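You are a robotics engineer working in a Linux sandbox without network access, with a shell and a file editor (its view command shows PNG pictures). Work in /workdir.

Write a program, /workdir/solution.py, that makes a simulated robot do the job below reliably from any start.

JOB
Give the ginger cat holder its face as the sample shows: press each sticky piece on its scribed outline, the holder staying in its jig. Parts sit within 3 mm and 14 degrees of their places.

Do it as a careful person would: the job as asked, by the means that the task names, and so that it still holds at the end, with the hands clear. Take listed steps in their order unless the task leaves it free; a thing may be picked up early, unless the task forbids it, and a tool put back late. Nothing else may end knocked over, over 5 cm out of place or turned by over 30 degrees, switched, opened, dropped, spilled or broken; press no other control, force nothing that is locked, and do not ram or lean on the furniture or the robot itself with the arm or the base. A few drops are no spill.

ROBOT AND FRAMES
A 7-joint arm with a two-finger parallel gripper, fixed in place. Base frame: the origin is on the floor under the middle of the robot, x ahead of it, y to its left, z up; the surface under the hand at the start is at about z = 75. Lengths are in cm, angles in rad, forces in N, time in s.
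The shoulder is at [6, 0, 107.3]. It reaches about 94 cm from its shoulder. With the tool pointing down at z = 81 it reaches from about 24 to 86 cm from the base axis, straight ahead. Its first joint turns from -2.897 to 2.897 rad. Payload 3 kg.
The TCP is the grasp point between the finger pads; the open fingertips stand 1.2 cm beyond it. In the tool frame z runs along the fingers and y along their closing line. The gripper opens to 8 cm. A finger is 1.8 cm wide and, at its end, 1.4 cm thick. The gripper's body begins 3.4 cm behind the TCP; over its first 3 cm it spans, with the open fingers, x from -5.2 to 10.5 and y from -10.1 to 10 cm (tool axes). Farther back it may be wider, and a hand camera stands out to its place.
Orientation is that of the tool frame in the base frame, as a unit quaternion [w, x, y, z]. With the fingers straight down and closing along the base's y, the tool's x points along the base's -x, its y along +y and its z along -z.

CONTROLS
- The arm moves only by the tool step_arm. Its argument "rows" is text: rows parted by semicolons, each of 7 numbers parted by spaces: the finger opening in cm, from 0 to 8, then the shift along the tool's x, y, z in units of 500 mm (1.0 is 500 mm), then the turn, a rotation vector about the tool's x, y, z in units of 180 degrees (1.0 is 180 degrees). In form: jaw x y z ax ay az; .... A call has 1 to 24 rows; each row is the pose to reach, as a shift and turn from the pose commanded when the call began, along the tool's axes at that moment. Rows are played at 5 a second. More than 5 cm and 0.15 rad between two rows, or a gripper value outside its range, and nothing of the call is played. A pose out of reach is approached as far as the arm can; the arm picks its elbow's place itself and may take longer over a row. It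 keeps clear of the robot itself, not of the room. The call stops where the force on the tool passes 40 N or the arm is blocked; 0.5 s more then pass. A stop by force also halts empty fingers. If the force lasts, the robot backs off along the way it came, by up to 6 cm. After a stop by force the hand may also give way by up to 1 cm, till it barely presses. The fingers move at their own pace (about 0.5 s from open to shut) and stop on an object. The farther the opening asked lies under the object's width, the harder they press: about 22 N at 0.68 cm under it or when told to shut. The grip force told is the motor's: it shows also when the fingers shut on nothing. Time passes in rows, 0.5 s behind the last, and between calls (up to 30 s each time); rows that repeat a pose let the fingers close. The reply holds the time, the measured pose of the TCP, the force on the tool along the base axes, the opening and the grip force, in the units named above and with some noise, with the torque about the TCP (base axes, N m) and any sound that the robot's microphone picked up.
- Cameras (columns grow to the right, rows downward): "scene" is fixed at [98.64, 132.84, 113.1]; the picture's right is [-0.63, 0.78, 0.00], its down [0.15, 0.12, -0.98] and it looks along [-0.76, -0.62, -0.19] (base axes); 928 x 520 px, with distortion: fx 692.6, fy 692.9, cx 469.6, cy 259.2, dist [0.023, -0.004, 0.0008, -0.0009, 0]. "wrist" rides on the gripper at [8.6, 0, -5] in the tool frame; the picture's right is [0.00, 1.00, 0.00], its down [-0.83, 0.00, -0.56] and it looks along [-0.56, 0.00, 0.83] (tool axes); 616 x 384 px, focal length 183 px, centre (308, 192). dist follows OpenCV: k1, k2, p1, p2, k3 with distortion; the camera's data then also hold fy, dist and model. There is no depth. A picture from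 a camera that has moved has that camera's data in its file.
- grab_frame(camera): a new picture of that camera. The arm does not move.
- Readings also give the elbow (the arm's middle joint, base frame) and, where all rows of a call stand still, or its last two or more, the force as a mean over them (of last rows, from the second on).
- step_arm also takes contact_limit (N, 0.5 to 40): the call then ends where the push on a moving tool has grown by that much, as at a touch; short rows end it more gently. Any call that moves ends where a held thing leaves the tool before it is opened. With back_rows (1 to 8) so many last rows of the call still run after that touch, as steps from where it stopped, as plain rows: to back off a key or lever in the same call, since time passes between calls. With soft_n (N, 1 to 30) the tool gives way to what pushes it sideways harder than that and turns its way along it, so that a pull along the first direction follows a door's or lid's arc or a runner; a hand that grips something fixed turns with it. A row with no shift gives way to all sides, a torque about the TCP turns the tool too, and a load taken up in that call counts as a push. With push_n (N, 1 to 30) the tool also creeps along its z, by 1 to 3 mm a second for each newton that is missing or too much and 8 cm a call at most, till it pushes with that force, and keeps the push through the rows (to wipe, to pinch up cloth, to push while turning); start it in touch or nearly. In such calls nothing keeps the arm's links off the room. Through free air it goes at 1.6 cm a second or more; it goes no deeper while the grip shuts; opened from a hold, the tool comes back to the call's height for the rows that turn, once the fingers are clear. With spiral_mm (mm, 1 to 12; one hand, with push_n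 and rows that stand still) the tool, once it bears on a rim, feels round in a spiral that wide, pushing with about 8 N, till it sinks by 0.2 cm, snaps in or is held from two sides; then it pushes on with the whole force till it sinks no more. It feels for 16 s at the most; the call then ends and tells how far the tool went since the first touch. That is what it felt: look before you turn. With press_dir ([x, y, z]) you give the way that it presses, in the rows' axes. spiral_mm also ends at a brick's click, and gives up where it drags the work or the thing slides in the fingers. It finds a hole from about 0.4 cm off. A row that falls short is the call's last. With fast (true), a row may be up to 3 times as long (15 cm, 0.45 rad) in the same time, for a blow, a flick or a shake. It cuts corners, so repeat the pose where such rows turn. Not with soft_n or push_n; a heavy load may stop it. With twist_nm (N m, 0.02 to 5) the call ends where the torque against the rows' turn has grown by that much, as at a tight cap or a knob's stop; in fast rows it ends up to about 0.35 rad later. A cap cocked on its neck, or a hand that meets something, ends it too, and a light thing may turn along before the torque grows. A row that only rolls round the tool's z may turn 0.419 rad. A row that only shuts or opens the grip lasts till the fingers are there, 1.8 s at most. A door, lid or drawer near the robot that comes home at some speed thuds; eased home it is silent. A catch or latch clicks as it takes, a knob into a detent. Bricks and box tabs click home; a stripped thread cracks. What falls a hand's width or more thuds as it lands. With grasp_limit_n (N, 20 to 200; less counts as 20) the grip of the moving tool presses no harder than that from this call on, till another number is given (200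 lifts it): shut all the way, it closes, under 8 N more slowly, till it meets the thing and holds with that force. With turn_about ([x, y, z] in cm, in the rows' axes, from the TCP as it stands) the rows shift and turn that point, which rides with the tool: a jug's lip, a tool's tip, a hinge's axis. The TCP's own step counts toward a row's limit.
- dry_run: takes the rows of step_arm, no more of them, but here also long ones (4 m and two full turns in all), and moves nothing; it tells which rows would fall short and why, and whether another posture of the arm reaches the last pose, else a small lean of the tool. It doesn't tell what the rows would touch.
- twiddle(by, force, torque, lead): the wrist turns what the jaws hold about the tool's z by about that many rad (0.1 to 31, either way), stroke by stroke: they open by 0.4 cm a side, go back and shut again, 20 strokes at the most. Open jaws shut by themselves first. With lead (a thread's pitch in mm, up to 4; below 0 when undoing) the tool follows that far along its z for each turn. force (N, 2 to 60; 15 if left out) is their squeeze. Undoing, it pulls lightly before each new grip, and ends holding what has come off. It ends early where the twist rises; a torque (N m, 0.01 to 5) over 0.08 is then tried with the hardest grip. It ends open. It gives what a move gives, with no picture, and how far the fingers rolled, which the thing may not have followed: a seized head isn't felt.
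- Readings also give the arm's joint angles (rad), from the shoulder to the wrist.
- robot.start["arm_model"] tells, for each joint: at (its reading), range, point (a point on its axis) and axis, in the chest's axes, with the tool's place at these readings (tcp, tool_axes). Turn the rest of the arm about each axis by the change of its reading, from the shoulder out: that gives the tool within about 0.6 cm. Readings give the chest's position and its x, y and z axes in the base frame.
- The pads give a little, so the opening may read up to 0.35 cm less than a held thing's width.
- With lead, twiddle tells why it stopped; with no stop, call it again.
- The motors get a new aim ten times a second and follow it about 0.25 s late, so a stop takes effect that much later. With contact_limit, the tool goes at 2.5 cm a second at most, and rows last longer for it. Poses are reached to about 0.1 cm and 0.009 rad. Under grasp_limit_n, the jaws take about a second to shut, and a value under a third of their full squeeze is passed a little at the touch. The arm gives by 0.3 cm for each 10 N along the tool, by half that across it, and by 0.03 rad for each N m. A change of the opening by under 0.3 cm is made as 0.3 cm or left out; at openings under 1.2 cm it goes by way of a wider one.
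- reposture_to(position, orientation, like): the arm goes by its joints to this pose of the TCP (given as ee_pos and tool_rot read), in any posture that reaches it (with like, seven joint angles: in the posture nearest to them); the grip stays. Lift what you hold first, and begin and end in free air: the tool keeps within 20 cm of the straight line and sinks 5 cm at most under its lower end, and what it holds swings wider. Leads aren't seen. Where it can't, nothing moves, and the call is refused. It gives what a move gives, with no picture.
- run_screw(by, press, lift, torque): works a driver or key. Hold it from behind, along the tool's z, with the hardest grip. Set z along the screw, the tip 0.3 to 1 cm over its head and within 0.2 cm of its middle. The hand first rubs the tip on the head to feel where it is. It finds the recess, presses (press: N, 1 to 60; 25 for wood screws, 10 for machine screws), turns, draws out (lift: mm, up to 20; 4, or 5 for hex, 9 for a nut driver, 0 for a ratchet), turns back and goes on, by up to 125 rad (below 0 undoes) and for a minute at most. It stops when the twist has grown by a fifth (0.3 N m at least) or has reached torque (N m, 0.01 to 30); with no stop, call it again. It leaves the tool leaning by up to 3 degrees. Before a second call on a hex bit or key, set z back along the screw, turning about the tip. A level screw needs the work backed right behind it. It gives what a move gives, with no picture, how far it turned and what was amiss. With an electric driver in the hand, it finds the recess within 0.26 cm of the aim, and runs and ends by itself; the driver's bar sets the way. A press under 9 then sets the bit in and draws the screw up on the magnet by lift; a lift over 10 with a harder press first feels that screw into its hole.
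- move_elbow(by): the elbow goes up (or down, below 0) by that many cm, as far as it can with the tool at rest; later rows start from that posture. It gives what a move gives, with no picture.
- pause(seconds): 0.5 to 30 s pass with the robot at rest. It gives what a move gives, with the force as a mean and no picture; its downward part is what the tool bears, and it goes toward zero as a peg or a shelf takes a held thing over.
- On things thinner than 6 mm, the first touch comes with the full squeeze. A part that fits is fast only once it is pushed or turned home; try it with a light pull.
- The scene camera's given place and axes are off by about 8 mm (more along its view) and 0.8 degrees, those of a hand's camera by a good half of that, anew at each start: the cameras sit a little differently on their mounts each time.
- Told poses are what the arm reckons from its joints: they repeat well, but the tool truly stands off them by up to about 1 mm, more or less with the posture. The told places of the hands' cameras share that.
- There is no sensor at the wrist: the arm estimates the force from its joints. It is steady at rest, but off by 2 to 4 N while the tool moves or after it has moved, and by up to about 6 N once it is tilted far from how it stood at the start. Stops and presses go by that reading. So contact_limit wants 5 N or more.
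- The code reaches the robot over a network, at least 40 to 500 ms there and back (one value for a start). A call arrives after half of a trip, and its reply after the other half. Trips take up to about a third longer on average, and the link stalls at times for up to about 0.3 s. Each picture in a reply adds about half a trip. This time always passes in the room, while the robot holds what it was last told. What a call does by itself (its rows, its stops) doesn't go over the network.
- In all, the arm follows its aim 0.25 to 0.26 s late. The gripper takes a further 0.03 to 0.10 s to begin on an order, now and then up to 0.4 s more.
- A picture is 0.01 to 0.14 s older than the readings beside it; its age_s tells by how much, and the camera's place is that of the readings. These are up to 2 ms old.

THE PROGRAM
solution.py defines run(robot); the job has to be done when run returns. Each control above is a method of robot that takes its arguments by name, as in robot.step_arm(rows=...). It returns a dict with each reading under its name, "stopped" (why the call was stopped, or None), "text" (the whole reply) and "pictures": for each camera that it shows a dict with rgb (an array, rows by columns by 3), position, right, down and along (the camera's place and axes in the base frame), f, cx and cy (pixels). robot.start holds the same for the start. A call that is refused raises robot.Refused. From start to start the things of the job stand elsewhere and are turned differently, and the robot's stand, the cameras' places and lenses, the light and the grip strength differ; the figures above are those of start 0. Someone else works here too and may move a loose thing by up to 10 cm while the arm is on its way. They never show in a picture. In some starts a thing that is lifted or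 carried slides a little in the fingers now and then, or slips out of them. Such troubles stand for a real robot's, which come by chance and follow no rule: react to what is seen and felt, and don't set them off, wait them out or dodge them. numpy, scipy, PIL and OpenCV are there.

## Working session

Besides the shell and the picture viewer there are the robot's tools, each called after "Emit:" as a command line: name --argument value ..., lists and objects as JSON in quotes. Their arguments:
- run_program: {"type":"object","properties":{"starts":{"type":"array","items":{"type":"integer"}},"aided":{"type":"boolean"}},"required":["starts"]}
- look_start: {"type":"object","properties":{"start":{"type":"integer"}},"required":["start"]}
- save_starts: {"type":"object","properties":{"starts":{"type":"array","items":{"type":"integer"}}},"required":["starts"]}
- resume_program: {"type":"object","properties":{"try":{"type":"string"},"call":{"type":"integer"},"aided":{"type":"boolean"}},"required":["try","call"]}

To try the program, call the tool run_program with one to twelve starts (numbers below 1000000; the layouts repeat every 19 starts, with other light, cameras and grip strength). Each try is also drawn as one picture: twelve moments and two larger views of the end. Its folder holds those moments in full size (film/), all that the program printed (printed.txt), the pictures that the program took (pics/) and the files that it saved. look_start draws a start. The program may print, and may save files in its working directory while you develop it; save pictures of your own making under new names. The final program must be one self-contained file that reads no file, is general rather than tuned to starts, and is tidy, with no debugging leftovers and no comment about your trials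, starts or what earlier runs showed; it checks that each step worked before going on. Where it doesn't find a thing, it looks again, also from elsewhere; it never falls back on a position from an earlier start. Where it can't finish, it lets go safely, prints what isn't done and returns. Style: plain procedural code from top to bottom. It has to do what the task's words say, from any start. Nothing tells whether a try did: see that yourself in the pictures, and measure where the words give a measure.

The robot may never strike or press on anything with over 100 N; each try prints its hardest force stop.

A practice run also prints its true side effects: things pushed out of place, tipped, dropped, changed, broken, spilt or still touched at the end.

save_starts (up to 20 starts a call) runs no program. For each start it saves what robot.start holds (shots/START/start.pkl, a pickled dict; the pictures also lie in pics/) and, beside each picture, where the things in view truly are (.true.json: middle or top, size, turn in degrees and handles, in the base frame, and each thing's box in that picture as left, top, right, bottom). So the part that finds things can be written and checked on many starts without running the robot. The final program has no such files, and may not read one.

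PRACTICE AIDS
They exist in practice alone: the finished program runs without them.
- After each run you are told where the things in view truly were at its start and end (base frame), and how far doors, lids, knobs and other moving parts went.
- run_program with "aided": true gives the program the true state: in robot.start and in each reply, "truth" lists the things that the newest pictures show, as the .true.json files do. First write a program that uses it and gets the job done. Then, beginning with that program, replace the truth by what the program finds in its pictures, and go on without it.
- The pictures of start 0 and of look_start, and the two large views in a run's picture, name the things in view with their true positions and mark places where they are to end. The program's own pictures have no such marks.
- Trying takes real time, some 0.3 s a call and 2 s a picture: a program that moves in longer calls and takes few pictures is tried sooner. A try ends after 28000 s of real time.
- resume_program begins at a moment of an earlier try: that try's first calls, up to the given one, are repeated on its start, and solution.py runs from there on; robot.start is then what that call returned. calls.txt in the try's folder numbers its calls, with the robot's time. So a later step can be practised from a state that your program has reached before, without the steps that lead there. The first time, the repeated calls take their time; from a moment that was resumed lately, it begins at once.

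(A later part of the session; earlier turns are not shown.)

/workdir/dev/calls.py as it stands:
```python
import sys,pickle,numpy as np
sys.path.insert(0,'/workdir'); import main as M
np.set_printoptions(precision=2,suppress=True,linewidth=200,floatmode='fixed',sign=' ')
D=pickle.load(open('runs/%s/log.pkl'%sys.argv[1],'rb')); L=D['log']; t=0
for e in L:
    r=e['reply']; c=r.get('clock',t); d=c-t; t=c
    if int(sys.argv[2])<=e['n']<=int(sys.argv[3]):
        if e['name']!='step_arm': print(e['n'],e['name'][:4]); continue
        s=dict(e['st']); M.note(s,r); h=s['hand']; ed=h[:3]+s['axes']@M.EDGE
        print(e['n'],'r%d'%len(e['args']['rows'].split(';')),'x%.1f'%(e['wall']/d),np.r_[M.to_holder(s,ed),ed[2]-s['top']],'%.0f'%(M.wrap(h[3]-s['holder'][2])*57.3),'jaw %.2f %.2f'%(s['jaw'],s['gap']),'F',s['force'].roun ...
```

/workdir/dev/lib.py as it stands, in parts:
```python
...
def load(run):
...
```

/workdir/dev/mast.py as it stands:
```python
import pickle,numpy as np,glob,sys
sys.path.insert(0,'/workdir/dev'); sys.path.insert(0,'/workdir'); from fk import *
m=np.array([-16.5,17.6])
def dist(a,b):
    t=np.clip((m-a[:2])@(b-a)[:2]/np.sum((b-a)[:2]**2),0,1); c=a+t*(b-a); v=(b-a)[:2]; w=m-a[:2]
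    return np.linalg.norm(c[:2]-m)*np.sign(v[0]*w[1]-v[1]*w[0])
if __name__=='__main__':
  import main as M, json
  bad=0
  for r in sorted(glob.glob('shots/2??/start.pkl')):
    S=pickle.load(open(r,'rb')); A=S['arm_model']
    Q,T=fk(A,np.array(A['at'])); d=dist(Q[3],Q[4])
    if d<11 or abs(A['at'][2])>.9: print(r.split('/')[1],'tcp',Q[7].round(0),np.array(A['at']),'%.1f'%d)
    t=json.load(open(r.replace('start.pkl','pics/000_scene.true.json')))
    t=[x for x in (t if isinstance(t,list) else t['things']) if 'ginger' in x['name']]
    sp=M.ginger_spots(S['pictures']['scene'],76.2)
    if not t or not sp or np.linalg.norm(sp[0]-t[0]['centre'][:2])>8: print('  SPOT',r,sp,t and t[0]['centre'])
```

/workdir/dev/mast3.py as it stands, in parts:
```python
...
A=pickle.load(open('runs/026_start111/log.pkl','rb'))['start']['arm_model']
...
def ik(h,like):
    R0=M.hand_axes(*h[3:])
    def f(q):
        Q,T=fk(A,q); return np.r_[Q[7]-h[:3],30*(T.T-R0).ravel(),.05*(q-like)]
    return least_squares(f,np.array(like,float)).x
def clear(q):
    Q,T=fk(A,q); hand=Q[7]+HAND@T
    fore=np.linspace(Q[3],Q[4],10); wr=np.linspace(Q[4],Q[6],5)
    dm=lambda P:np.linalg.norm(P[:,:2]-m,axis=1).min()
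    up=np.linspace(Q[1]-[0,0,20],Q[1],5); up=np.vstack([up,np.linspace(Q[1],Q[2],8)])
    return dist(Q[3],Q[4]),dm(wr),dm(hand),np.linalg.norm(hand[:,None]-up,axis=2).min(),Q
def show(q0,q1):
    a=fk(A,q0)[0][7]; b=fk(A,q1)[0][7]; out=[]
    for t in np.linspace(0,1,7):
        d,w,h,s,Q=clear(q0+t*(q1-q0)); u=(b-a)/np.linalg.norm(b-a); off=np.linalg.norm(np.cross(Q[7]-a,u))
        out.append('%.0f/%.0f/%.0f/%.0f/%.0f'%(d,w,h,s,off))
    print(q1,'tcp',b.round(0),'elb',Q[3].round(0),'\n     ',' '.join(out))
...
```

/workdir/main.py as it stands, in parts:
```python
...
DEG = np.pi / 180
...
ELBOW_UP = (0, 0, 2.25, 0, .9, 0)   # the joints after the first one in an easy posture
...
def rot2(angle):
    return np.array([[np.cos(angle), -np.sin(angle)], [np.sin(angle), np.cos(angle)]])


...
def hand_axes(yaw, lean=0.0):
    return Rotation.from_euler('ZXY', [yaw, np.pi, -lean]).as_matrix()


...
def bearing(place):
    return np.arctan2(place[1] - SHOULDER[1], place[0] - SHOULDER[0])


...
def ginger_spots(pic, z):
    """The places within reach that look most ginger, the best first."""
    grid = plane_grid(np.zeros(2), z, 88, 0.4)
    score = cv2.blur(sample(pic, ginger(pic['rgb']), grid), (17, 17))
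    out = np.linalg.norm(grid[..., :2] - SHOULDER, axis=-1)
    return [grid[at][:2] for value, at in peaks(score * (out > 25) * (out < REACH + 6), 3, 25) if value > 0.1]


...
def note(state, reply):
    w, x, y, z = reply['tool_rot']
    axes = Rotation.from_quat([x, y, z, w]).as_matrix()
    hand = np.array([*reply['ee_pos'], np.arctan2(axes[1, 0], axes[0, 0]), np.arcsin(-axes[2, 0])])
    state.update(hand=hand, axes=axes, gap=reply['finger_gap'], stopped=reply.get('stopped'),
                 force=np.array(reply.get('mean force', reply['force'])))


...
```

View /tmp/a.png

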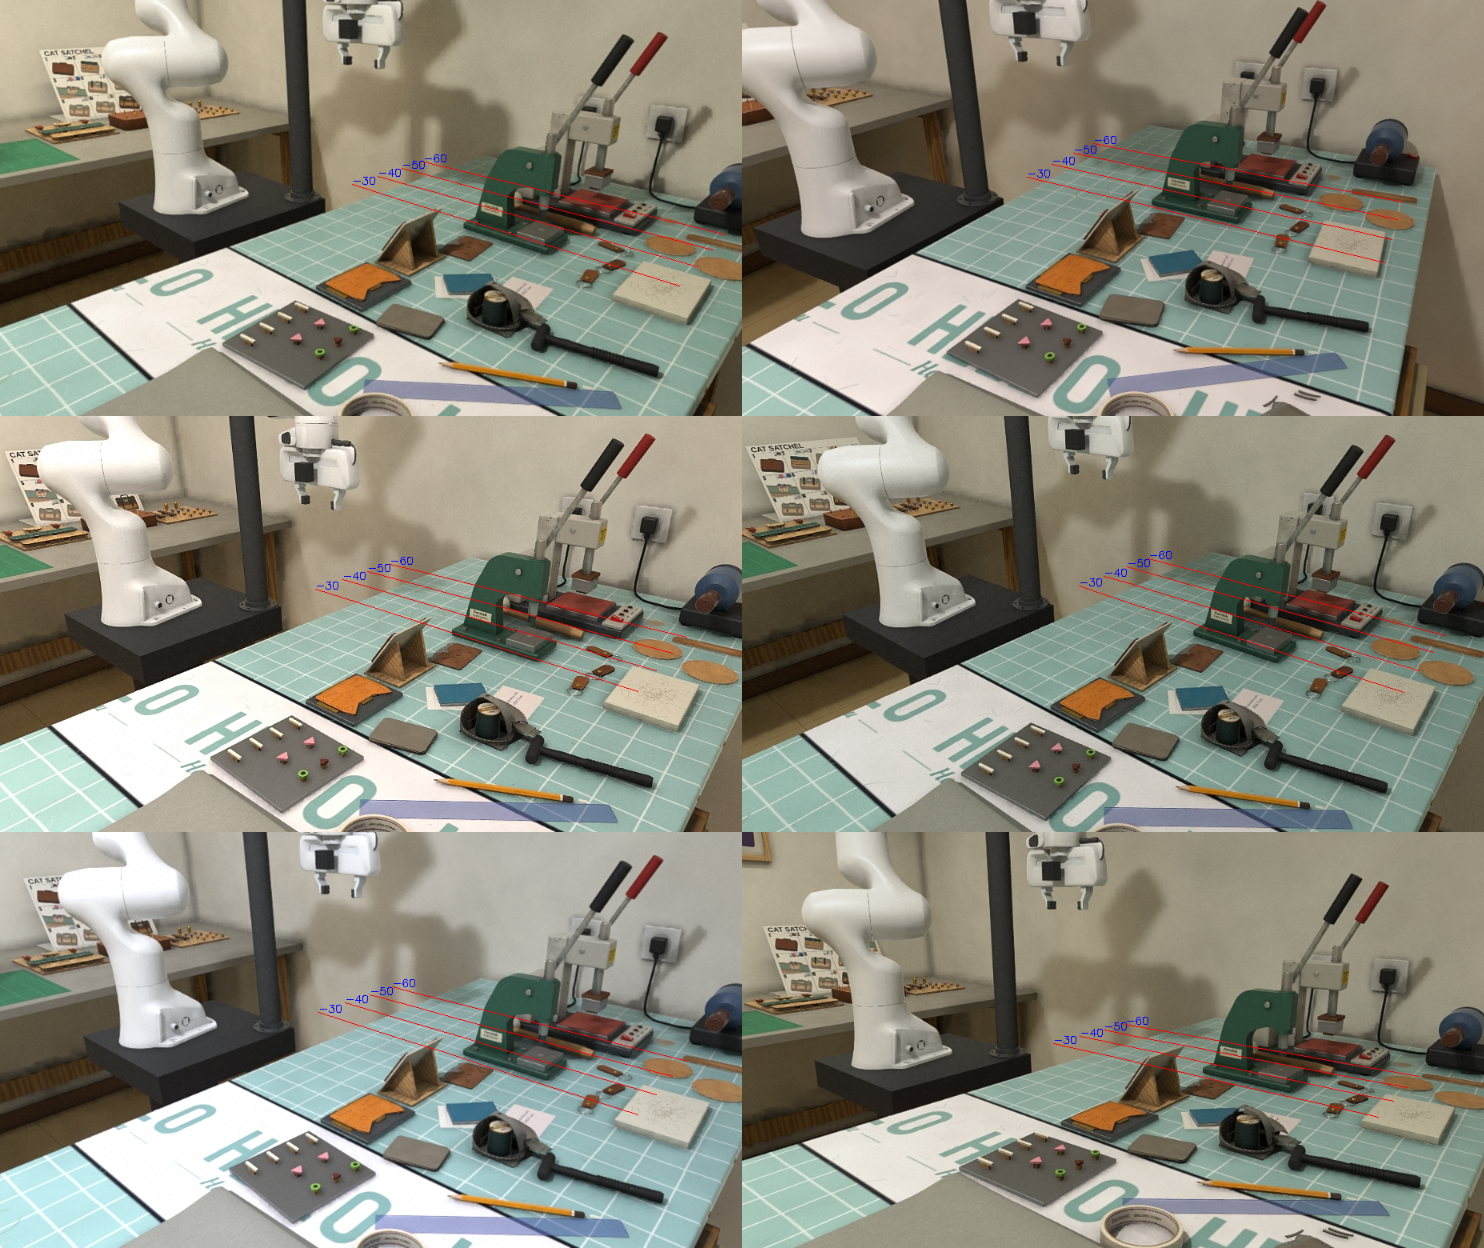

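```bash
cd /workdir && cat > dev/mast4.py <<'E'
from mast3 import *
D=M.DEG
for st in ('runs/026_start111/log.pkl',):
  for W in ([((-40,20,120,230*D,0),(1.7,-.6,.9,2.1,.5,1.5,1.6)),((-25,-8,125,290*D,0),(2.6,-.8,.6,2.3,.4,1.7,1.5)),((10,10,130,250*D,0),(1.2,-1.2,0,2.3,0,2,0)),((2,57,100,274*D,0),(1.64,0,0,2.25,0,.9,0))],
          [((-40,20,120,230*D,0),(1.7,-.6,.9,2.1,.5,1.5,1.6)),((-8,-2,130,330*D,0),(2.6,-1.2,.3,2.3,.3,2,.5)),((14,10,130,230*D,0),(.9,-1.2,0,2.3,0,2,0)),((2,57,100,274*D,0),(1.64,0,0,2.25,0,.9,0))],
          [((-40,15,120,240*D,0),(1.7,-.6,.9,2.1,.5,1.5,1.6)),((-5,0,130,310*D,0),(2.6,-1.2,.3,2.3,.3,2,.5)),((20,10,130,220*D,0),(.6,-1.2,0,2.3,0,2,0)),((2,57,100,274*D,0),(1.64,0,0,2.25,0,.9,0))]):
    q=np.array(A['at']); print()
    for h,like in W:
        q1=ik(np.array(h),np.array(like)); show(q,q1); q=q1
E
timeout 300 python dev/mast4.py
```

```text
[ 1.55 -0.40  1.00  1.94  0.34  1.44  1.59] tcp [-40.00  20.00 120.00] elb [ -1.00  -8.00 138.00] 
      -1/10/8/35/0 -3/10/8/36/1 -5/11/8/37/2 -7/12/9/39/2 -9/14/11/40/2 -11/15/12/41/1 -12/17/14/42/0
[ 2.70 -0.84  0.42  2.26  0.31  1.67  1.10] tcp [-25.00  -8.00 125.00] elb [ 21.00 -11.00 134.00] 
      -12/17/14/42/0 -16/18/14/40/2 -19/20/15/38/3 -22/22/16/36/4 -24/24/17/34/3 -25/25/18/32/2 -27/26/19/30/0
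[ 1.21 -1.26 -0.00  2.32 -0.00  2.08 -0.02] tcp [  10.00   10.00  130.00] elb [ -4.00 -26.00 125.00] 
      -27/26/19/30/0 -20/17/11/29/8 -16/9/3/28/12 16/7/1/27/13 19/14/4/26/10 24/21/11/26/6 28/27/17/25/0
[ 1.64  0.15  0.00  2.07 -0.00  0.92  0.00] tcp [   2.00   57.00  100.00] elb [   5.00   13.00  137.00] 
      28/27/17/25/0 27/27/18/27/6 26/27/21/30/9 25/29/25/33/11 24/32/27/36/10 23/34/29/40/6 21/36/31/44/0

[ 1.55 -0.40  1.00  1.94  0.34  1.44  1.59] tcp [-40.00  20.00 120.00] elb [ -1.00  -8.00 138.00] 
      -1/10/8/35/0 -3/10/8/36/1 -5/11/8/37/2 -7/12/9/39/2 -9/14/11/40/2 -11/15/12/41/1 -12/17/14/42/0
[ 2.74 -1.21  0.15  2.30  0.16  2.04  0.24] tcp [ -8.00  -2.00 130.00] elb [ 30.00 -12.00 126.00] 
      -12/17/14/42/0 -16/17/11/39/3 -19/19/9/36/5 -21/18/9/33/6 -23/18/11/31/5 -26/20/13/28/3 -28/21/15/25/0
[ 0.89 -1.21  0.00  2.32  0.00  2.03  0.02] tcp [  14.00   10.00  130.00] elb [-11.00 -21.00 126.00] 
      -28/21/15/25/0 -25/17/12/25/4 24/15/10/25/7 24/17/8/25/8 25/21/11/25/7 27/26/16/25/4 28/29/21/25/0
[ 1.64  0.15  0.00  2.07 -0.00  0.92  0.00] tcp [   2.00   57.00  100.00] elb [   5.00   13.00  137.00] 
      28/29/21/25/0 28/30/24/28/6 28/32/27/30/11 27/33/28/33/12 25/35/30/36/11 23/36/31/40/7 21/36/31/44/0

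[ 1.66 -0.49  0.95  1.99  0.39  1.46  1.45] tcp [-40.00  15.00 120.00] elb [  0.00 -11.00 137.00] 
      -1/10/8/35/0 -3/9/7/36/1 -6/10/8/37/2 -8/12/9/38/3 -11/14/10/39/2 -13/16/12/40/1 -15/18/14/41/0
[ 2.60 -1.28  0.11  2.32  0.13  2.10  0.43] tcp [ -5.00  -0.00 130.00] elb [ 30.00 -15.00 124.00] 
      -15/18/14/41/0 -18/18/11/38/2 -19/18/10/34/3 -20/17/10/32/4 -23/17/11/29/4 -26/18/13/26/3 -29/21/16/23/0
[ 0.64 -1.10 -0.01  2.30 -0.01  1.94 -0.06] tcp [  20.00   10.00  130.00] elb [-13.00 -15.00 129.00] 
      -29/21/16/23/0 -26/17/12/24/5 24/17/8/25/8 24/20/9/25/9 26/25/15/26/9 28/28/21/26/5 28/32/28/26/0
[ 1.64  0.15  0.00  2.07 -0.00  0.92  0.00] tcp [   2.00   57.00  100.00] elb [   5.00   13.00  137.00] 
      28/32/28/26/0 29/35/30/29/7 29/37/32/31/12 28/38/33/34/14 26/38/33/37/12 24/38/33/40/8 21/36/31/44/0
```

```bash
cd /workdir && cat > dev/exp12.py <<'E'

def _go(robot, state, goal, like):
    x, y, z, w = Rotation.from_matrix(hand_axes(*goal[3:])).as_quat().tolist()
    try:
        r = robot.reposture_to(position=[float(v) for v in goal[:3]], orientation=[w, x, y, z], like=[float(v) for v in like])
        note(state, r); print('ok', state['hand'], np.array(r['joint angles']), r['clock'], r['stopped'])
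        return True
    except robot.Refused as e:
        print('refused', np.array(goal), str(e)[:80]); return False

def _experiment(robot):
    state = {'jaw': 8.0, 'top': 76.2}
    note(state, robot.start)
    state.update(lying={}, pressed={})
    spot = ginger_spots(robot.start['pictures']['scene'], 76.2)[0]; xy = spot - rot2(bearing(spot)) @ [8, 0]
    goal = np.array([*xy, 100.2, bearing(spot) + np.pi, 0])
    if _go(robot, state, goal, [bearing(goal), *ELBOW_UP]): return
    for h, like in [((-38, 18, 120, 230 * DEG, 0), (1.6, -.55, .95, 2, .4, 1.5, 1.55)), ((-6, -2, 130, 320 * DEG, 0), (2.7, -1.25, .15, 2.3, .15, 2.05, .3)),
                    ((10, 10, 130, 240 * DEG, 0), (1.1, -1.25, 0, 2.3, 0, 2.05, 0))]:
        _go(robot, state, h, like)
    _go(robot, state, goal, [bearing(goal), *ELBOW_UP])
E
cat main.py dev/wrap.py dev/exp12.py > solution.py
```

```text
(no output)
```

Emit:
run_program --starts '[111,225,246,267]' --aided true

```text
start 111: the program ran to its end; ended at 4 s after 5 calls; force stops 0; side effects: none; picture: runs/033_start111/film.png
truly, at the start (base frame, cm): nose patch middle [18.6, 75.3, 76.6], turned -2.0 degrees; eye patch middle [15.0, 75.5, 76.6], turned -2.0 degrees; eye patch middle [22.2, 75.2, 76.6], turned -2.0 degrees; ear patch middle [16.7, 70.8, 76.6], turned -2.0 degrees; ear patch middle [21.5, 70.6, 76.6], turned -2.0 degrees; cream whisker middle [14.7, 65.3, 76.6], turned 88.0 degrees; cream whisker middle [18.3, 65.2, 76.6], turned 88.0 degrees; cream whisker middle [21.9, 65.0, 76.6], turned 88.0 degrees; cream whisker middle [25.5, 64.9, 76.6], turned 88.0 degrees; sample middle [-11.2, 65.1, 79.9], turned 0.0 degrees
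truly, at the end (base frame, cm): nose patch middle [18.6, 75.3, 76.6], turned -2.0 degrees; eye patch middle [15.0, 75.5, 76.6], turned -2.0 degrees; eye patch middle [22.2, 75.2, 76.6], turned -2.0 degrees; ear patch middle [16.7, 70.8, 76.6], turned -2.0 degrees; ear patch middle [21.5, 70.6, 76.6], turned -2.0 degrees; cream whisker middle [14.7, 65.3, 76.6], turned 88.0 degrees; cream whisker middle [18.3, 65.2, 76.6], turned 88.0 degrees; cream whisker middle [21.9, 65.0, 76.6], turned 88.0 degrees; cream whisker middle [25.5, 64.9, 76.6], turned 88.0 degrees
refused [  1.79  56.82 100.2    4.79   0.  ] it found no way there; nothing moved
ok [-38.03  17.99 119.99  -2.27  -0.  ] [ 1.57 -0.54  0.94  2.01  0.43  1.48  1.52] 2.4 None
refused [ -6.    -2.   130.     5.59   0.  ] it found no way there; nothing moved
refused [ 10.    10.   130.     4.19   0.  ] it found no way there; nothing moved
refused [  1.79  56.82 100.2    4.79   0.  ] it found no way there; nothing moved
wall 5 {'search_pieces': 0, 'measure_piece': 0, 'pick': 0, 'lay': 0, 'press': 0, 'track_holder': 0}
errors

start 225: the program ran to its end; ended at 2 s after 5 calls; force stops 0; side effects: none; picture: runs/033_start225/film.png
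truly, at the start (base frame, cm): nose patch middle [18.6, 75.3, 76.6], turned -2.0 degrees; eye patch middle [15.0, 75.5, 76.6], turned -2.0 degrees; eye patch middle [22.2, 75.2, 76.6], turned -2.0 degrees; ear patch middle [16.7, 70.8, 76.6], turned -2.0 degrees; ear patch middle [21.5, 70.6, 76.6], turned -2.0 degrees; cream whisker middle [14.7, 65.3, 76.6], turned 88.0 degrees; cream whisker middle [18.3, 65.2, 76.6], turned 88.0 degrees; cream whisker middle [21.9, 65.0, 76.6], turned 88.0 degrees; cream whisker middle [25.5, 64.9, 76.6], turned 88.0 degrees; sample middle [-11.2, 65.1, 79.9], turned 0.0 degrees; brown whisker middle [-25.4, 68.8, 75.6], turned 28.0 degrees; brown whisker middle [-20.5, 69.4, 75.6], turned 164.0 degrees; brown cat holder middle [-23.0, 69.4, 75.3], turned -174.0 degrees; brown nose middle [-23.1, 70.1, 75.5], turned -174.0 degrees; crooked brown whisker middle [-25.9, 70.9, 75.6], turned -126.0 degrees; brown whisker middle [-20.7, 71.3, 75.6], turned 28.0 degrees
truly, at the end (base frame, cm): nose patch middle [18.6, 75.3, 76.6], turned -2.0 degrees; eye patch middle [15.0, 75.5, 76.6], turned -2.0 degrees; eye patch middle [22.2, 75.2, 76.6], turned -2.0 degrees; ear patch middle [16.7, 70.8, 76.6], turned -2.0 degrees; ear patch middle [21.5, 70.6, 76.6], turned -2.0 degrees; cream whisker middle [14.7, 65.3, 76.6], turned 88.0 degrees; cream whisker middle [18.3, 65.2, 76.6], turned 88.0 degrees; cream whisker middle [21.9, 65.0, 76.6], turned 88.0 degrees; cream whisker middle [25.5, 64.9, 76.6], turned 88.0 degrees
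refused [  3.54  57.21 100.2    4.76   0.  ] it found no way there; nothing moved
ok [-38.01  17.93 120.01  -2.27   0.  ] [ 1.57 -0.54  0.94  2.01  0.43  1.48  1.52] 1.9 None
refused [ -6.    -2.   130.     5.59   0.  ] it found no way there; nothing moved
refused [ 10.    10.   130.     4.19   0.  ] it found no way there; nothing moved
refused [  3.54  57.21 100.2    4.76   0.  ] it found no way there; nothing moved
wall 5 {'search_pieces': 0, 'measure_piece': 0, 'pick': 0, 'lay': 0, 'press': 0, 'track_holder': 0}
errors

start 246: the program ran to its end; ended at 3 s after 5 calls; force stops 0; side effects: none; picture: runs/033_start246/film.png
truly, at the start (base frame, cm): nose patch middle [22.6, 70.6, 76.6], turned 6.0 degrees; eye patch middle [19.0, 70.2, 76.6], turned 6.0 degrees; eye patch middle [26.1, 71.0, 76.6], turned 6.0 degrees; ear patch middle [21.3, 65.8, 76.6], turned 6.0 degrees; ear patch middle [26.1, 66.4, 76.6], turned 6.0 degrees; cream whisker middle [20.1, 60.1, 76.6], turned 96.0 degrees; cream whisker middle [23.7, 60.5, 76.6], turned 96.0 degrees; cream whisker middle [27.3, 60.9, 76.6], turned 96.0 degrees; cream whisker middle [30.8, 61.3, 76.6], turned 96.0 degrees; sample middle [-6.2, 60.1, 79.9], turned 0.0 degrees; brown whisker middle [-20.4, 63.8, 75.6], turned 28.0 degrees; brown whisker middle [-15.5, 64.4, 75.6], turned 164.0 degrees; rivet press ram middle [-30.0, 74.0, 89.5], slid to -0.0 (shut 0.0, open 2.6); brown cat holder middle [-18.0, 64.4, 75.3], turned -174.0 degrees; crooked brown whisker middle [-20.9, 65.9, 75.6], turned -126.0 degrees; rivet press lever middle [-33.4, 77.8, 103.9], turned to -0.0 degrees (shut 0.0, open 55.0)
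truly, at the end (base frame, cm): nose patch middle [22.6, 70.6, 76.6], turned 6.0 degrees; eye patch middle [19.0, 70.2, 76.6], turned 6.0 degrees; eye patch middle [26.1, 71.0, 76.6], turned 6.0 degrees; ear patch middle [21.3, 65.8, 76.6], turned 6.0 degrees; ear patch middle [26.1, 66.4, 76.6], turned 6.0 degrees; cream whisker middle [20.1, 60.1, 76.6], turned 96.0 degrees; cream whisker middle [23.7, 60.5, 76.6], turned 96.0 degrees; cream whisker middle [27.3, 60.9, 76.6], turned 96.0 degrees; cream whisker middle [30.8, 61.3, 76.6], turned 96.0 degrees
truly, parts that move: rivet press ram slides from 0 (shut) to 26 (open) mm: -0 at the start, -0 to -0 on the way, -0 at the end; rivet press lever turns from 0 (shut) to 55 (open) degrees: -0 at the start, -0 to -0 on the way, -0 at the end
refused [  8.43  52.81 100.2    4.67   0.  ] it found no way there; nothing moved
ok [-38.    17.97 120.04  -2.27  -0.  ] [ 1.57 -0.54  0.94  2.02  0.43  1.47  1.52] 2.3 None
refused [ -6.    -2.   130.     5.59   0.  ] it found no way there; nothing moved
refused [ 10.    10.   130.     4.19   0.  ] it found no way there; nothing moved
refused [  8.43  52.81 100.2    4.67   0.  ] it found no way there; nothing moved
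wall 5 {'search_pieces': 0, 'measure_piece': 0, 'pick': 0, 'lay': 0, 'press': 0, 'track_holder': 0}
errors

start 267: the program ran to its end; ended at 2 s after 5 calls; force stops 0; side effects: none; picture: runs/033_start267/film.png
truly, at the start (base frame, cm): nose patch middle [18.4, 74.1, 76.6], turned 3.0 degrees; eye patch middle [14.8, 74.0, 76.6], turned 3.0 degrees; eye patch middle [21.9, 74.4, 76.6], turned 3.0 degrees; ear patch middle [16.8, 69.5, 76.6], turned 3.0 degrees; ear patch middle [21.6, 69.8, 76.6], turned 3.0 degrees; cream whisker middle [15.4, 63.8, 76.6], turned 93.0 degrees; cream whisker middle [19.0, 64.0, 76.6], turned 93.0 degrees; cream whisker middle [22.6, 64.2, 76.6], turned 93.0 degrees; cream whisker middle [26.1, 64.4, 76.6], turned 93.0 degrees; sample middle [-11.2, 65.2, 79.9], turned 0.0 degrees
truly, at the end (base frame, cm): nose patch middle [18.4, 74.1, 76.6], turned 3.0 degrees; eye patch middle [14.8, 74.0, 76.6], turned 3.0 degrees; eye patch middle [21.9, 74.4, 76.6], turned 3.0 degrees; ear patch middle [16.8, 69.5, 76.6], turned 3.0 degrees; ear patch middle [21.6, 69.8, 76.6], turned 3.0 degrees; cream whisker middle [15.4, 63.8, 76.6], turned 93.0 degrees; cream whisker middle [19.0, 64.0, 76.6], turned 93.0 degrees; cream whisker middle [22.6, 64.2, 76.6], turned 93.0 degrees; cream whisker middle [26.1, 64.4, 76.6], turned 93.0 degrees
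refused [  3.19  57.21 100.2    4.76   0.  ] it found no way there; nothing moved
ok [-38.    17.95 120.    -2.26   0.  ] [ 1.57 -0.54  0.94  2.02  0.43  1.47  1.51] 1.8 None
refused [ -6.    -2.   130.     5.59   0.  ] it found no way there; nothing moved
refused [ 10.    10.   130.     4.19   0.  ] it found no way there; nothing moved
refused [  3.19  57.21 100.2    4.76   0.  ] it found no way there; nothing moved
wall 4 {'search_pieces': 0, 'measure_piece': 0, 'pick': 0, 'lay': 0, 'press': 0, 'track_holder': 0}
errors
```

```bash
cd /workdir && ls runs/033_start111/film | head -20
```

```text
00_0s.png
01_0s.png
02_0s.png
03_0s.png
04_0s.png
05_0s.png
06_4s.png
07_4s.png
08_4s.png
09_4s.png
10_4s.png
11_4s.png
```

View /workdir/runs/033_start111/film.png

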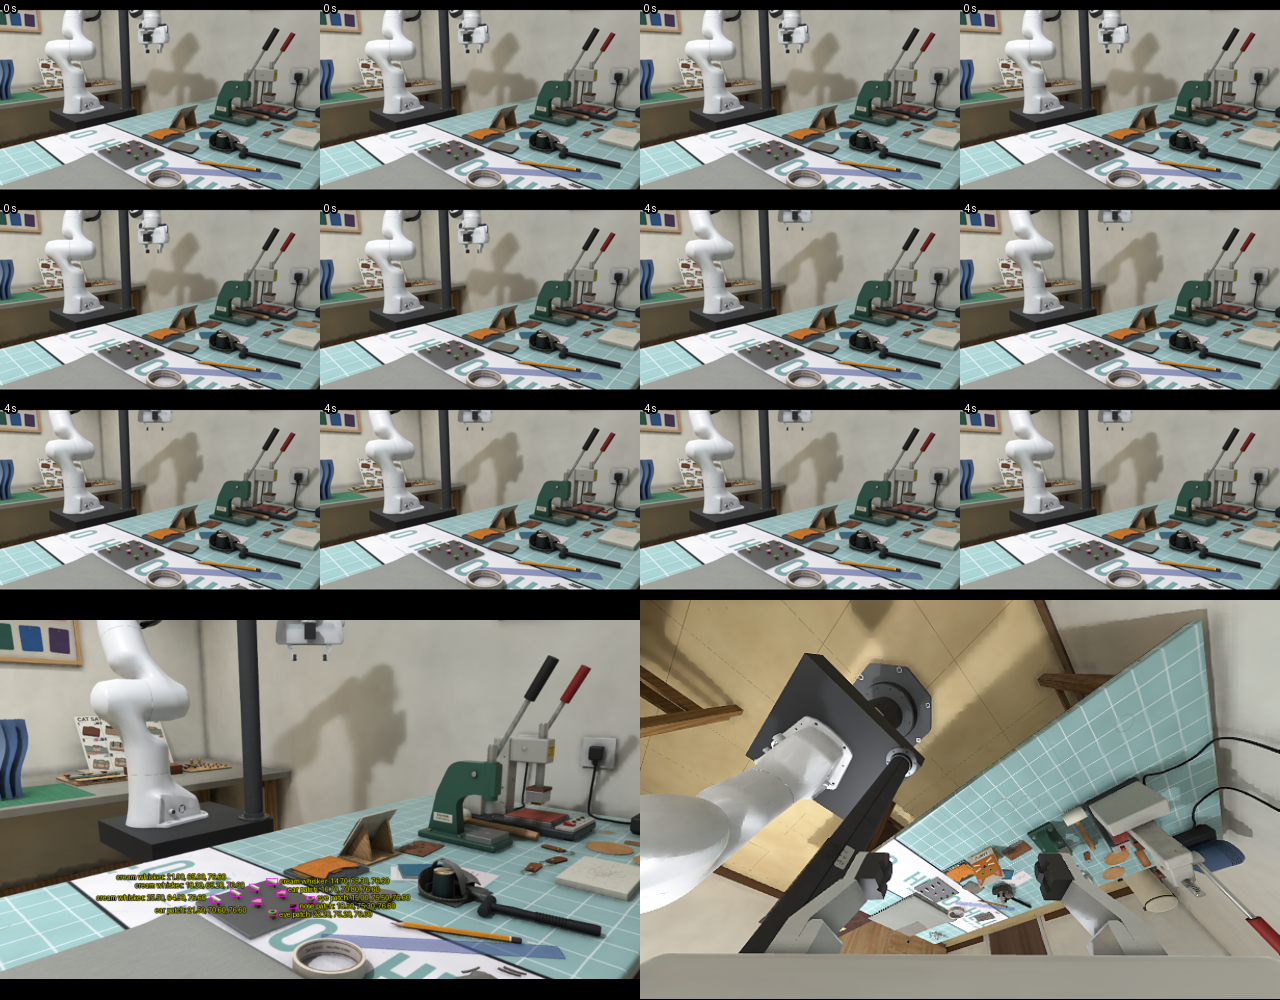

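```bash
cd /workdir && cat > dev/mast5.py <<'E'
from mast3 import *
D=M.DEG
def wp(r,b,z,twist=180):
    h=np.array([6+r*np.cos(b*D),r*np.sin(b*D),z,(b+twist)*D,0])
    q=ik(h,np.array([min(b*D,2.7),-1.1,(b*D-min(b*D,2.7))*.5,2.4,0,1.8,b*D*0+(180-twist)*D*0]))
    return h,q
for r in (12,16,20):
  for z in (116,122,128):
    for b in (175,142,105):
        h,q=wp(r,b,z); d,w,hh,s,Q=clear(q)
        print(r,z,b,q,'fore %.0f wrist %.0f hand %.0f self %.0f'%(d,w,hh,s),'elb',Q[3].round(0),'wr',Q[4].round(0))
E
timeout 500 python dev/mast5.py
```

```text
12 116 175 [ 2.86 -1.52  0.07  2.78  0.07  1.88 -0.17] fore -27 wrist 20 hand 11 self 12 elb [ 36.00  -9.00 117.00] wr [  3.00  -1.00 137.00]
12 116 142 [ 2.48 -1.51  0.00  2.78  0.00  1.87  0.00] fore -25 wrist 17 hand 11 self 12 elb [ 30.00 -19.00 117.00] wr [   3.00    2.00  137.00]
12 116 105 [ 1.83 -1.51  0.00  2.78  0.00  1.87  0.00] fore 26 wrist 20 hand 11 self 12 elb [ 14.00 -30.00 117.00] wr [   5.00    3.00  137.00]
12 122 175 [ 2.85 -1.40  0.06  2.59  0.06  1.95 -0.17] fore -27 wrist 20 hand 11 self 18 elb [ 34.00  -9.00 121.00] wr [  3.00  -1.00 143.00]
12 122 142 [ 2.48 -1.39  0.00  2.59  0.00  1.94  0.00] fore -25 wrist 17 hand 11 self 18 elb [ 29.00 -18.00 121.00] wr [   3.00    2.00  143.00]
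12 122 105 [ 1.83 -1.39  0.00  2.59  0.00  1.94  0.00] fore 26 wrist 20 hand 11 self 18 elb [ 14.00 -29.00 121.00] wr [   5.00    3.00  143.00]
12 128 175 [ 2.84 -1.28  0.05  2.39  0.06  2.03 -0.17] fore -27 wrist 20 hand 11 self 24 elb [ 32.00  -9.00 124.00] wr [  3.00  -1.00 149.00]
12 128 142 [ 2.48 -1.27  0.00  2.39  0.00  2.02  0.00] fore -25 wrist 17 hand 11 self 24 elb [ 28.00 -17.00 125.00] wr [   3.00    2.00  149.00]
12 128 105 [ 1.83 -1.27  0.00  2.39  0.00  2.02  0.00] fore 26 wrist 20 hand 11 self 24 elb [ 13.00 -27.00 125.00] wr [   5.00    3.00  149.00]
16 116 175 [ 2.85 -1.37  0.09  2.76  0.09  1.75 -0.16] fore -24 wrist 17 hand 7 self 13 elb [ 34.00  -9.00 122.00] wr [ -1.00  -1.00 137.00]
16 116 142 [ 2.48 -1.36  0.00  2.76  0.00  1.74  0.00] fore -21 wrist 13 hand 7 self 13 elb [ 29.00 -18.00 122.00] wr [   0.00    4.00  137.00]
16 116 105 [ 1.83 -1.36  0.00  2.76  0.00  1.74  0.00] fore 23 wrist 18 hand 8 self 13 elb [ 14.00 -28.00 122.00] wr [   4.00    7.00  137.00]
16 122 175 [ 2.84 -1.27  0.08  2.57  0.08  1.85 -0.17] fore -24 wrist 17 hand 7 self 19 elb [ 32.00  -9.00 124.00] wr [ -1.00  -1.00 143.00]
16 122 142 [ 2.48 -1.27  0.00  2.57  0.00  1.84  0.00] fore -21 wrist 13 hand 7 self 19 elb [ 28.00 -17.00 125.00] wr [   0.00    4.00  143.00]
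16 122 105 [ 1.83 -1.27  0.00  2.57  0.00  1.84  0.00] fore 23 wrist 18 hand 8 self 19 elb [ 13.00 -27.00 125.00] wr [   4.00    7.00  143.00]
16 128 175 [ 2.83 -1.17  0.07  2.37  0.07  1.94 -0.17] fore -24 wrist 17 hand 7 self 24 elb [ 31.00  -9.00 127.00] wr [ -1.00  -1.00 149.00]
16 128 142 [ 2.48 -1.16  0.00  2.37  0.00  1.93  0.00] fore -21 wrist 13 hand 7 self 24 elb [ 26.00 -16.00 127.00] wr [   0.00    4.00  149.00]
16 128 105 [ 1.83 -1.16  0.00  2.37  0.00  1.93  0.00] fore 23 wrist 18 hand 8 self 24 elb [ 13.00 -25.00 127.00] wr [   4.00    7.00  149.00]
20 116 175 [ 2.84 -1.22  0.12  2.72  0.11  1.64 -0.16] fore -21 wrist 16 hand 6 self 16 elb [ 31.00  -9.00 126.00] wr [ -5.00  -0.00 137.00]
20 116 142 [ 2.48 -1.21  0.00  2.72  0.00  1.63  0.00] fore -17 wrist 9 hand 3 self 16 elb [ 27.00 -16.00 126.00] wr [ -3.00   7.00 137.00]
20 116 105 [ 1.83 -1.21  0.00  2.72  0.00  1.63  0.00] fore 21 wrist 17 hand 7 self 16 elb [ 13.00 -26.00 126.00] wr [   3.00   11.00  137.00]
20 122 175 [ 2.83 -1.15  0.11  2.54  0.10  1.75 -0.16] fore -21 wrist 16 hand 6 self 21 elb [ 30.00  -9.00 128.00] wr [ -5.00  -0.00 143.00]
20 122 142 [ 2.48 -1.14  0.00  2.54  0.00  1.74  0.00] fore -17 wrist 9 hand 3 self 21 elb [ 26.00 -16.00 128.00] wr [ -3.00   7.00 143.00]
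20 122 105 [ 1.83 -1.14  0.00  2.54  0.00  1.74  0.00] fore 21 wrist 17 hand 7 self 21 elb [ 13.00 -24.00 128.00] wr [   3.00   11.00  143.00]
20 128 175 [ 2.82 -1.06  0.10  2.34  0.09  1.86 -0.16] fore -21 wrist 16 hand 6 self 26 elb [ 28.00  -8.00 130.00] wr [ -5.00  -0.00 149.00]
20 128 142 [ 2.48 -1.05  0.00  2.34  0.00  1.85  0.00] fore -17 wrist 9 hand 3 self 26 elb [ 24.00 -14.00 130.00] wr [ -3.00   7.00 149.00]
20 128 105 [ 1.83 -1.05  0.00  2.34  0.00  1.85  0.00] fore 21 wrist 17 hand 7 self 26 elb [ 12.00 -23.00 130.00] wr [   3.00   11.00  149.00]
```

```bash
cd /workdir && cat > dev/exp12.py <<'E'

def _go(robot, state, goal, like):
    x, y, z, w = Rotation.from_matrix(hand_axes(*goal[3:])).as_quat().tolist()
    try:
        r = robot.reposture_to(position=[float(v) for v in goal[:3]], orientation=[w, x, y, z], like=[float(v) for v in like])
        note(state, r); print('ok', state['hand'], np.array(r['joint angles']), r['clock'], r['stopped'])
        return True
    except robot.Refused as e:
        print('refused', np.array(goal), str(e)[:80])
        shift = state['axes'].T @ (np.array(goal[:3]) - state['hand'][:3])
        turn = Rotation.from_matrix(state['axes'].T @ hand_axes(*goal[3:])).as_rotvec()
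        try: print('   dry', robot.dry_run(rows=' '.join('%.5f' % v for v in (8, *shift / 50, *turn / np.pi)))['text'][:420].replace('\n', ' '))
        except robot.Refused as e: print('   dry refused', e)
        return False

def _experiment(robot):
    state = {'jaw': 8.0, 'top': 76.2}
    note(state, robot.start)
    state.update(lying={}, pressed={})
    spot = ginger_spots(robot.start['pictures']['scene'], 76.2)[0]; xy = spot - rot2(bearing(spot)) @ [8, 0]
    goal = np.array([*xy, 100.2, bearing(spot) + np.pi, 0])
    _go(robot, state, (-38, 18, 120, 230 * DEG, 0), (1.6, -.55, .95, 2, .4, 1.5, 1.55))
    for r, b, z, tw, like in [(35, 180, 120, 130, (2.7, -.7, .4, 2.3, .2, 1.5, .7)), (22, 180, 120, 180, (2.8, -1.1, .2, 2.55, .2, 1.7, 0)), (13, 170, 120, 180, (2.8, -1.4, .1, 2.65, .1, 1.9, 0)),
                          (13, 142, 120, 180, (2.48, -1.4, 0, 2.65, 0, 1.9, 0)), (13, 100, 120, 180, (1.75, -1.4, 0, 2.65, 0, 1.9, 0))]:
        _go(robot, state, (6 + r * np.cos(b * DEG), r * np.sin(b * DEG), z, (b + tw) * DEG, 0), like)
    _go(robot, state, goal, [bearing(goal), *ELBOW_UP])
E
cat main.py dev/wrap.py dev/exp12.py > solution.py
```

```text
(no output)
```

Emit:
run_program --starts '[111]' --aided true

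```text
start 111: the program ran to its end; ended at 16 s after 7 calls; force stops 0; side effects: none; picture: runs/034_start111/film.png
truly, at the start (base frame, cm): nose patch middle [18.6, 75.3, 76.6], turned -2.0 degrees; eye patch middle [15.0, 75.5, 76.6], turned -2.0 degrees; eye patch middle [22.2, 75.2, 76.6], turned -2.0 degrees; ear patch middle [16.7, 70.8, 76.6], turned -2.0 degrees; ear patch middle [21.5, 70.6, 76.6], turned -2.0 degrees; cream whisker middle [14.7, 65.3, 76.6], turned 88.0 degrees; cream whisker middle [18.3, 65.2, 76.6], turned 88.0 degrees; cream whisker middle [21.9, 65.0, 76.6], turned 88.0 degrees; cream whisker middle [25.5, 64.9, 76.6], turned 88.0 degrees; sample middle [-11.2, 65.1, 79.9], turned 0.0 degrees
truly, at the end (base frame, cm): nose patch middle [18.6, 75.3, 76.6], turned -2.0 degrees; eye patch middle [15.0, 75.5, 76.6], turned -2.0 degrees; eye patch middle [22.2, 75.2, 76.6], turned -2.0 degrees; ear patch middle [16.7, 70.8, 76.6], turned -2.0 degrees; ear patch middle [21.5, 70.6, 76.6], turned -2.0 degrees; cream whisker middle [14.7, 65.3, 76.6], turned 88.0 degrees; cream whisker middle [18.3, 65.2, 76.6], turned 88.0 degrees; cream whisker middle [21.9, 65.0, 76.6], turned 88.0 degrees; cream whisker middle [25.5, 64.9, 76.6], turned 88.0 degrees; ginger cat holder middle [2.2, 65.9, 76.0], turned 0.0 degrees; steel jig plate middle [2.2, 66.0, 75.5], turned 0.0 degrees; sample middle [-11.2, 65.1, 79.9], turned 0.0 degrees; leather patch middle [5.4, 78.7, 75.6], turned -165.0 degrees; leather patch middle [5.5, 78.7, 75.4], turned -164.0 degrees; leather patch middle [5.1, 78.8, 75.3], turned -166.0 degrees; leather patch middle [5.5, 78.7, 75.2], turned -163.0 degrees
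ok [-38.01  17.93 120.05  -2.27  -0.  ] [ 1.57 -0.54  0.94  2.01  0.43  1.48  1.52] 1.9 None
ok [-29.     0.04 119.95  -0.87   0.  ] [ 2.62 -0.73  0.38  2.35  0.24  1.48  0.61] 4.6 None
ok [-15.99   0.03 119.97  -0.    -0.  ] [ 2.63 -1.15  0.27  2.57  0.25  1.71 -0.36] 7.0 None
ok [ -6.74   2.28 119.98  -0.17   0.  ] [ 2.77 -1.41  0.07  2.65  0.07  1.89 -0.17] 8.5 None
ok [ -4.23   8.01 120.    -0.66   0.  ] [ 2.46 -1.4   0.    2.65  0.01  1.89 -0.02] 10.1 None
ok [  3.7   12.78 120.01  -1.39  -0.  ] [ 1.7  -1.39  0.02  2.65  0.02  1.89 -0.04] 12.3 None
ok [  1.83  56.8  100.19  -1.49  -0.  ] [ 1.57  0.14  0.08  2.08 -0.01  0.93  0.01] 15.8 None
wall 11 {'search_pieces': 0, 'measure_piece': 0, 'pick': 0, 'lay': 0, 'press': 0, 'track_holder': 0}
errors
```

```bash
cd /workdir; python - <<'E'
import pickle,numpy as np,glob
np.set_printoptions(precision=2,suppress=True,linewidth=200)
for r in sorted(glob.glob('runs/02[45]*/log.pkl')):
    D=pickle.load(open(r,'rb')); top=D['st']['top']; out=[]; tops=[]
    for e in D['log']:
        rep=e['reply']
        if e['name']=='step_arm' and 'mean force' in rep and rep['mean force'][2]>11 and rep['finger_gap']<.3 and abs(e['st']['hand'][4])<.05:
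            out.append(rep['ee_pos'][2]-1.22-.3)
    print(r.split('/')[1],'%.2f'%top,np.array(out)-top)
E
python dev/calls.py 025_start116 12 24 2>&1 | cut -c1-220
```

```text
024_start100 76.26 []
024_start101 76.22 [-0.05 -0.08 -0.06 -0.04 -0.03 -0.07 -0.06]
024_start102 76.29 [-0.05 -0.08 -0.06 -0.05 -0.06 -0.09 -0.08]
024_start103 76.24 [-0.05 -0.07 -0.06 -0.06 -0.06 -0.08 -0.08]
024_start104 76.27 [-0.04 -0.07 -0.06 -0.05 -0.04 -0.05 -0.08]
024_start105 76.21 [-0.03 -0.07 -0.04 -0.03 -0.04 -0.07 -0.07]
024_start106 76.25 [-0.06 -0.09 -0.08 -0.09 -0.07 -0.11 -0.1 ]
024_start107 76.24 [-0.02 -0.1  -0.07 -0.03 -0.05 -0.09 -0.1 ]
024_start108 76.22 [-0.07 -0.1  -0.1  -0.08 -0.06 -0.06 -0.1  -0.11]
024_start109 76.22 [-0.01 -0.06 -0.05 -0.04 -0.04 -0.04 -0.04]
024_start110 76.23 [-0.04 -0.06 -0.06 -0.05 -0.05 -0.05 -0.07]
024_start111 76.20 []
025_start100 76.25 [-0.03 -0.08 -0.06 -0.03 -0.07 -0.07 -0.06]
025_start111 99.39 []
025_start112 76.27 [-0.05 -0.08 -0.09 -0.06 -0.09 -0.09]
025_start113 76.26 [-0.01 -0.07 -0.05 -0.04 -0.04 -0.09 -0.04]
025_start114 76.23 [-0.05 -0.09 -0.05 -0.03 -0.02 -0.07 -0.06]
025_start115 76.27 [-0.03 -0.08 -0.07 -0.04 -0.06 -0.06 -0.04]
025_start116 76.42 [-0.23 -0.27 -0.27]
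025_start117 76.25 [-0.07 -0.08 -0.07 -0.04 -0.03 -0.07 -0.07]
025_start118 76.22 [-0.04 -0.07 -0.05 -0.04 -0.03 -0.05 -0.07]
025_start119 76.24 [-0.05 -0.08 -0.07 -0.06 -0.07 -0.04 -0.07 -0.08]
025_start120 76.25 [-0.04 -0.07 -0.07 -0.06 -0.06 -0.09 -0.08]
025_start121 76.21 [-0.05 -0.05 -0.04 -0.03 -0.02 -0.06 -0.1 ]
12 grab
13 r7 x0.5 [-3.76 -0.02  5.29] -0 jaw 8.00 8.00 F [ 0  2  1] 
14 grab
15 r4 x0.5 [ 0.13  0.09  2.25] 0 jaw 8.00 8.00 F [ 0  0 -1] 
16 grab
17 r3 x0.4 [ 0.18  0.12  2.27] 0 jaw 0.00 0.00 F [ 0  0  0] 
18 r7 x0.6 [ 0.86 -0.07  0.34] 0 jaw 0.00 0.00 F [-4  2  0] 
19 r20 x1.0 [ 0.90  0.04  0.22] 0 jaw 0.00 0.00 F [-2 -1  1] STOP
20 r2 x0.6 [ 0.88 -0.04  1.95] 0 jaw 0.00 0.00 F [ 0  1 -1] 
21 r14 x0.7 [ 11.98   3.86   9.06] -90 jaw 8.00 8.00 F [-2 -1  0] 
22 grab
23 r3 x0.6 [ 17.98   3.81   9.00] -90 jaw 8.00 8.00 F [-2 -1  0] 
24 grab
```

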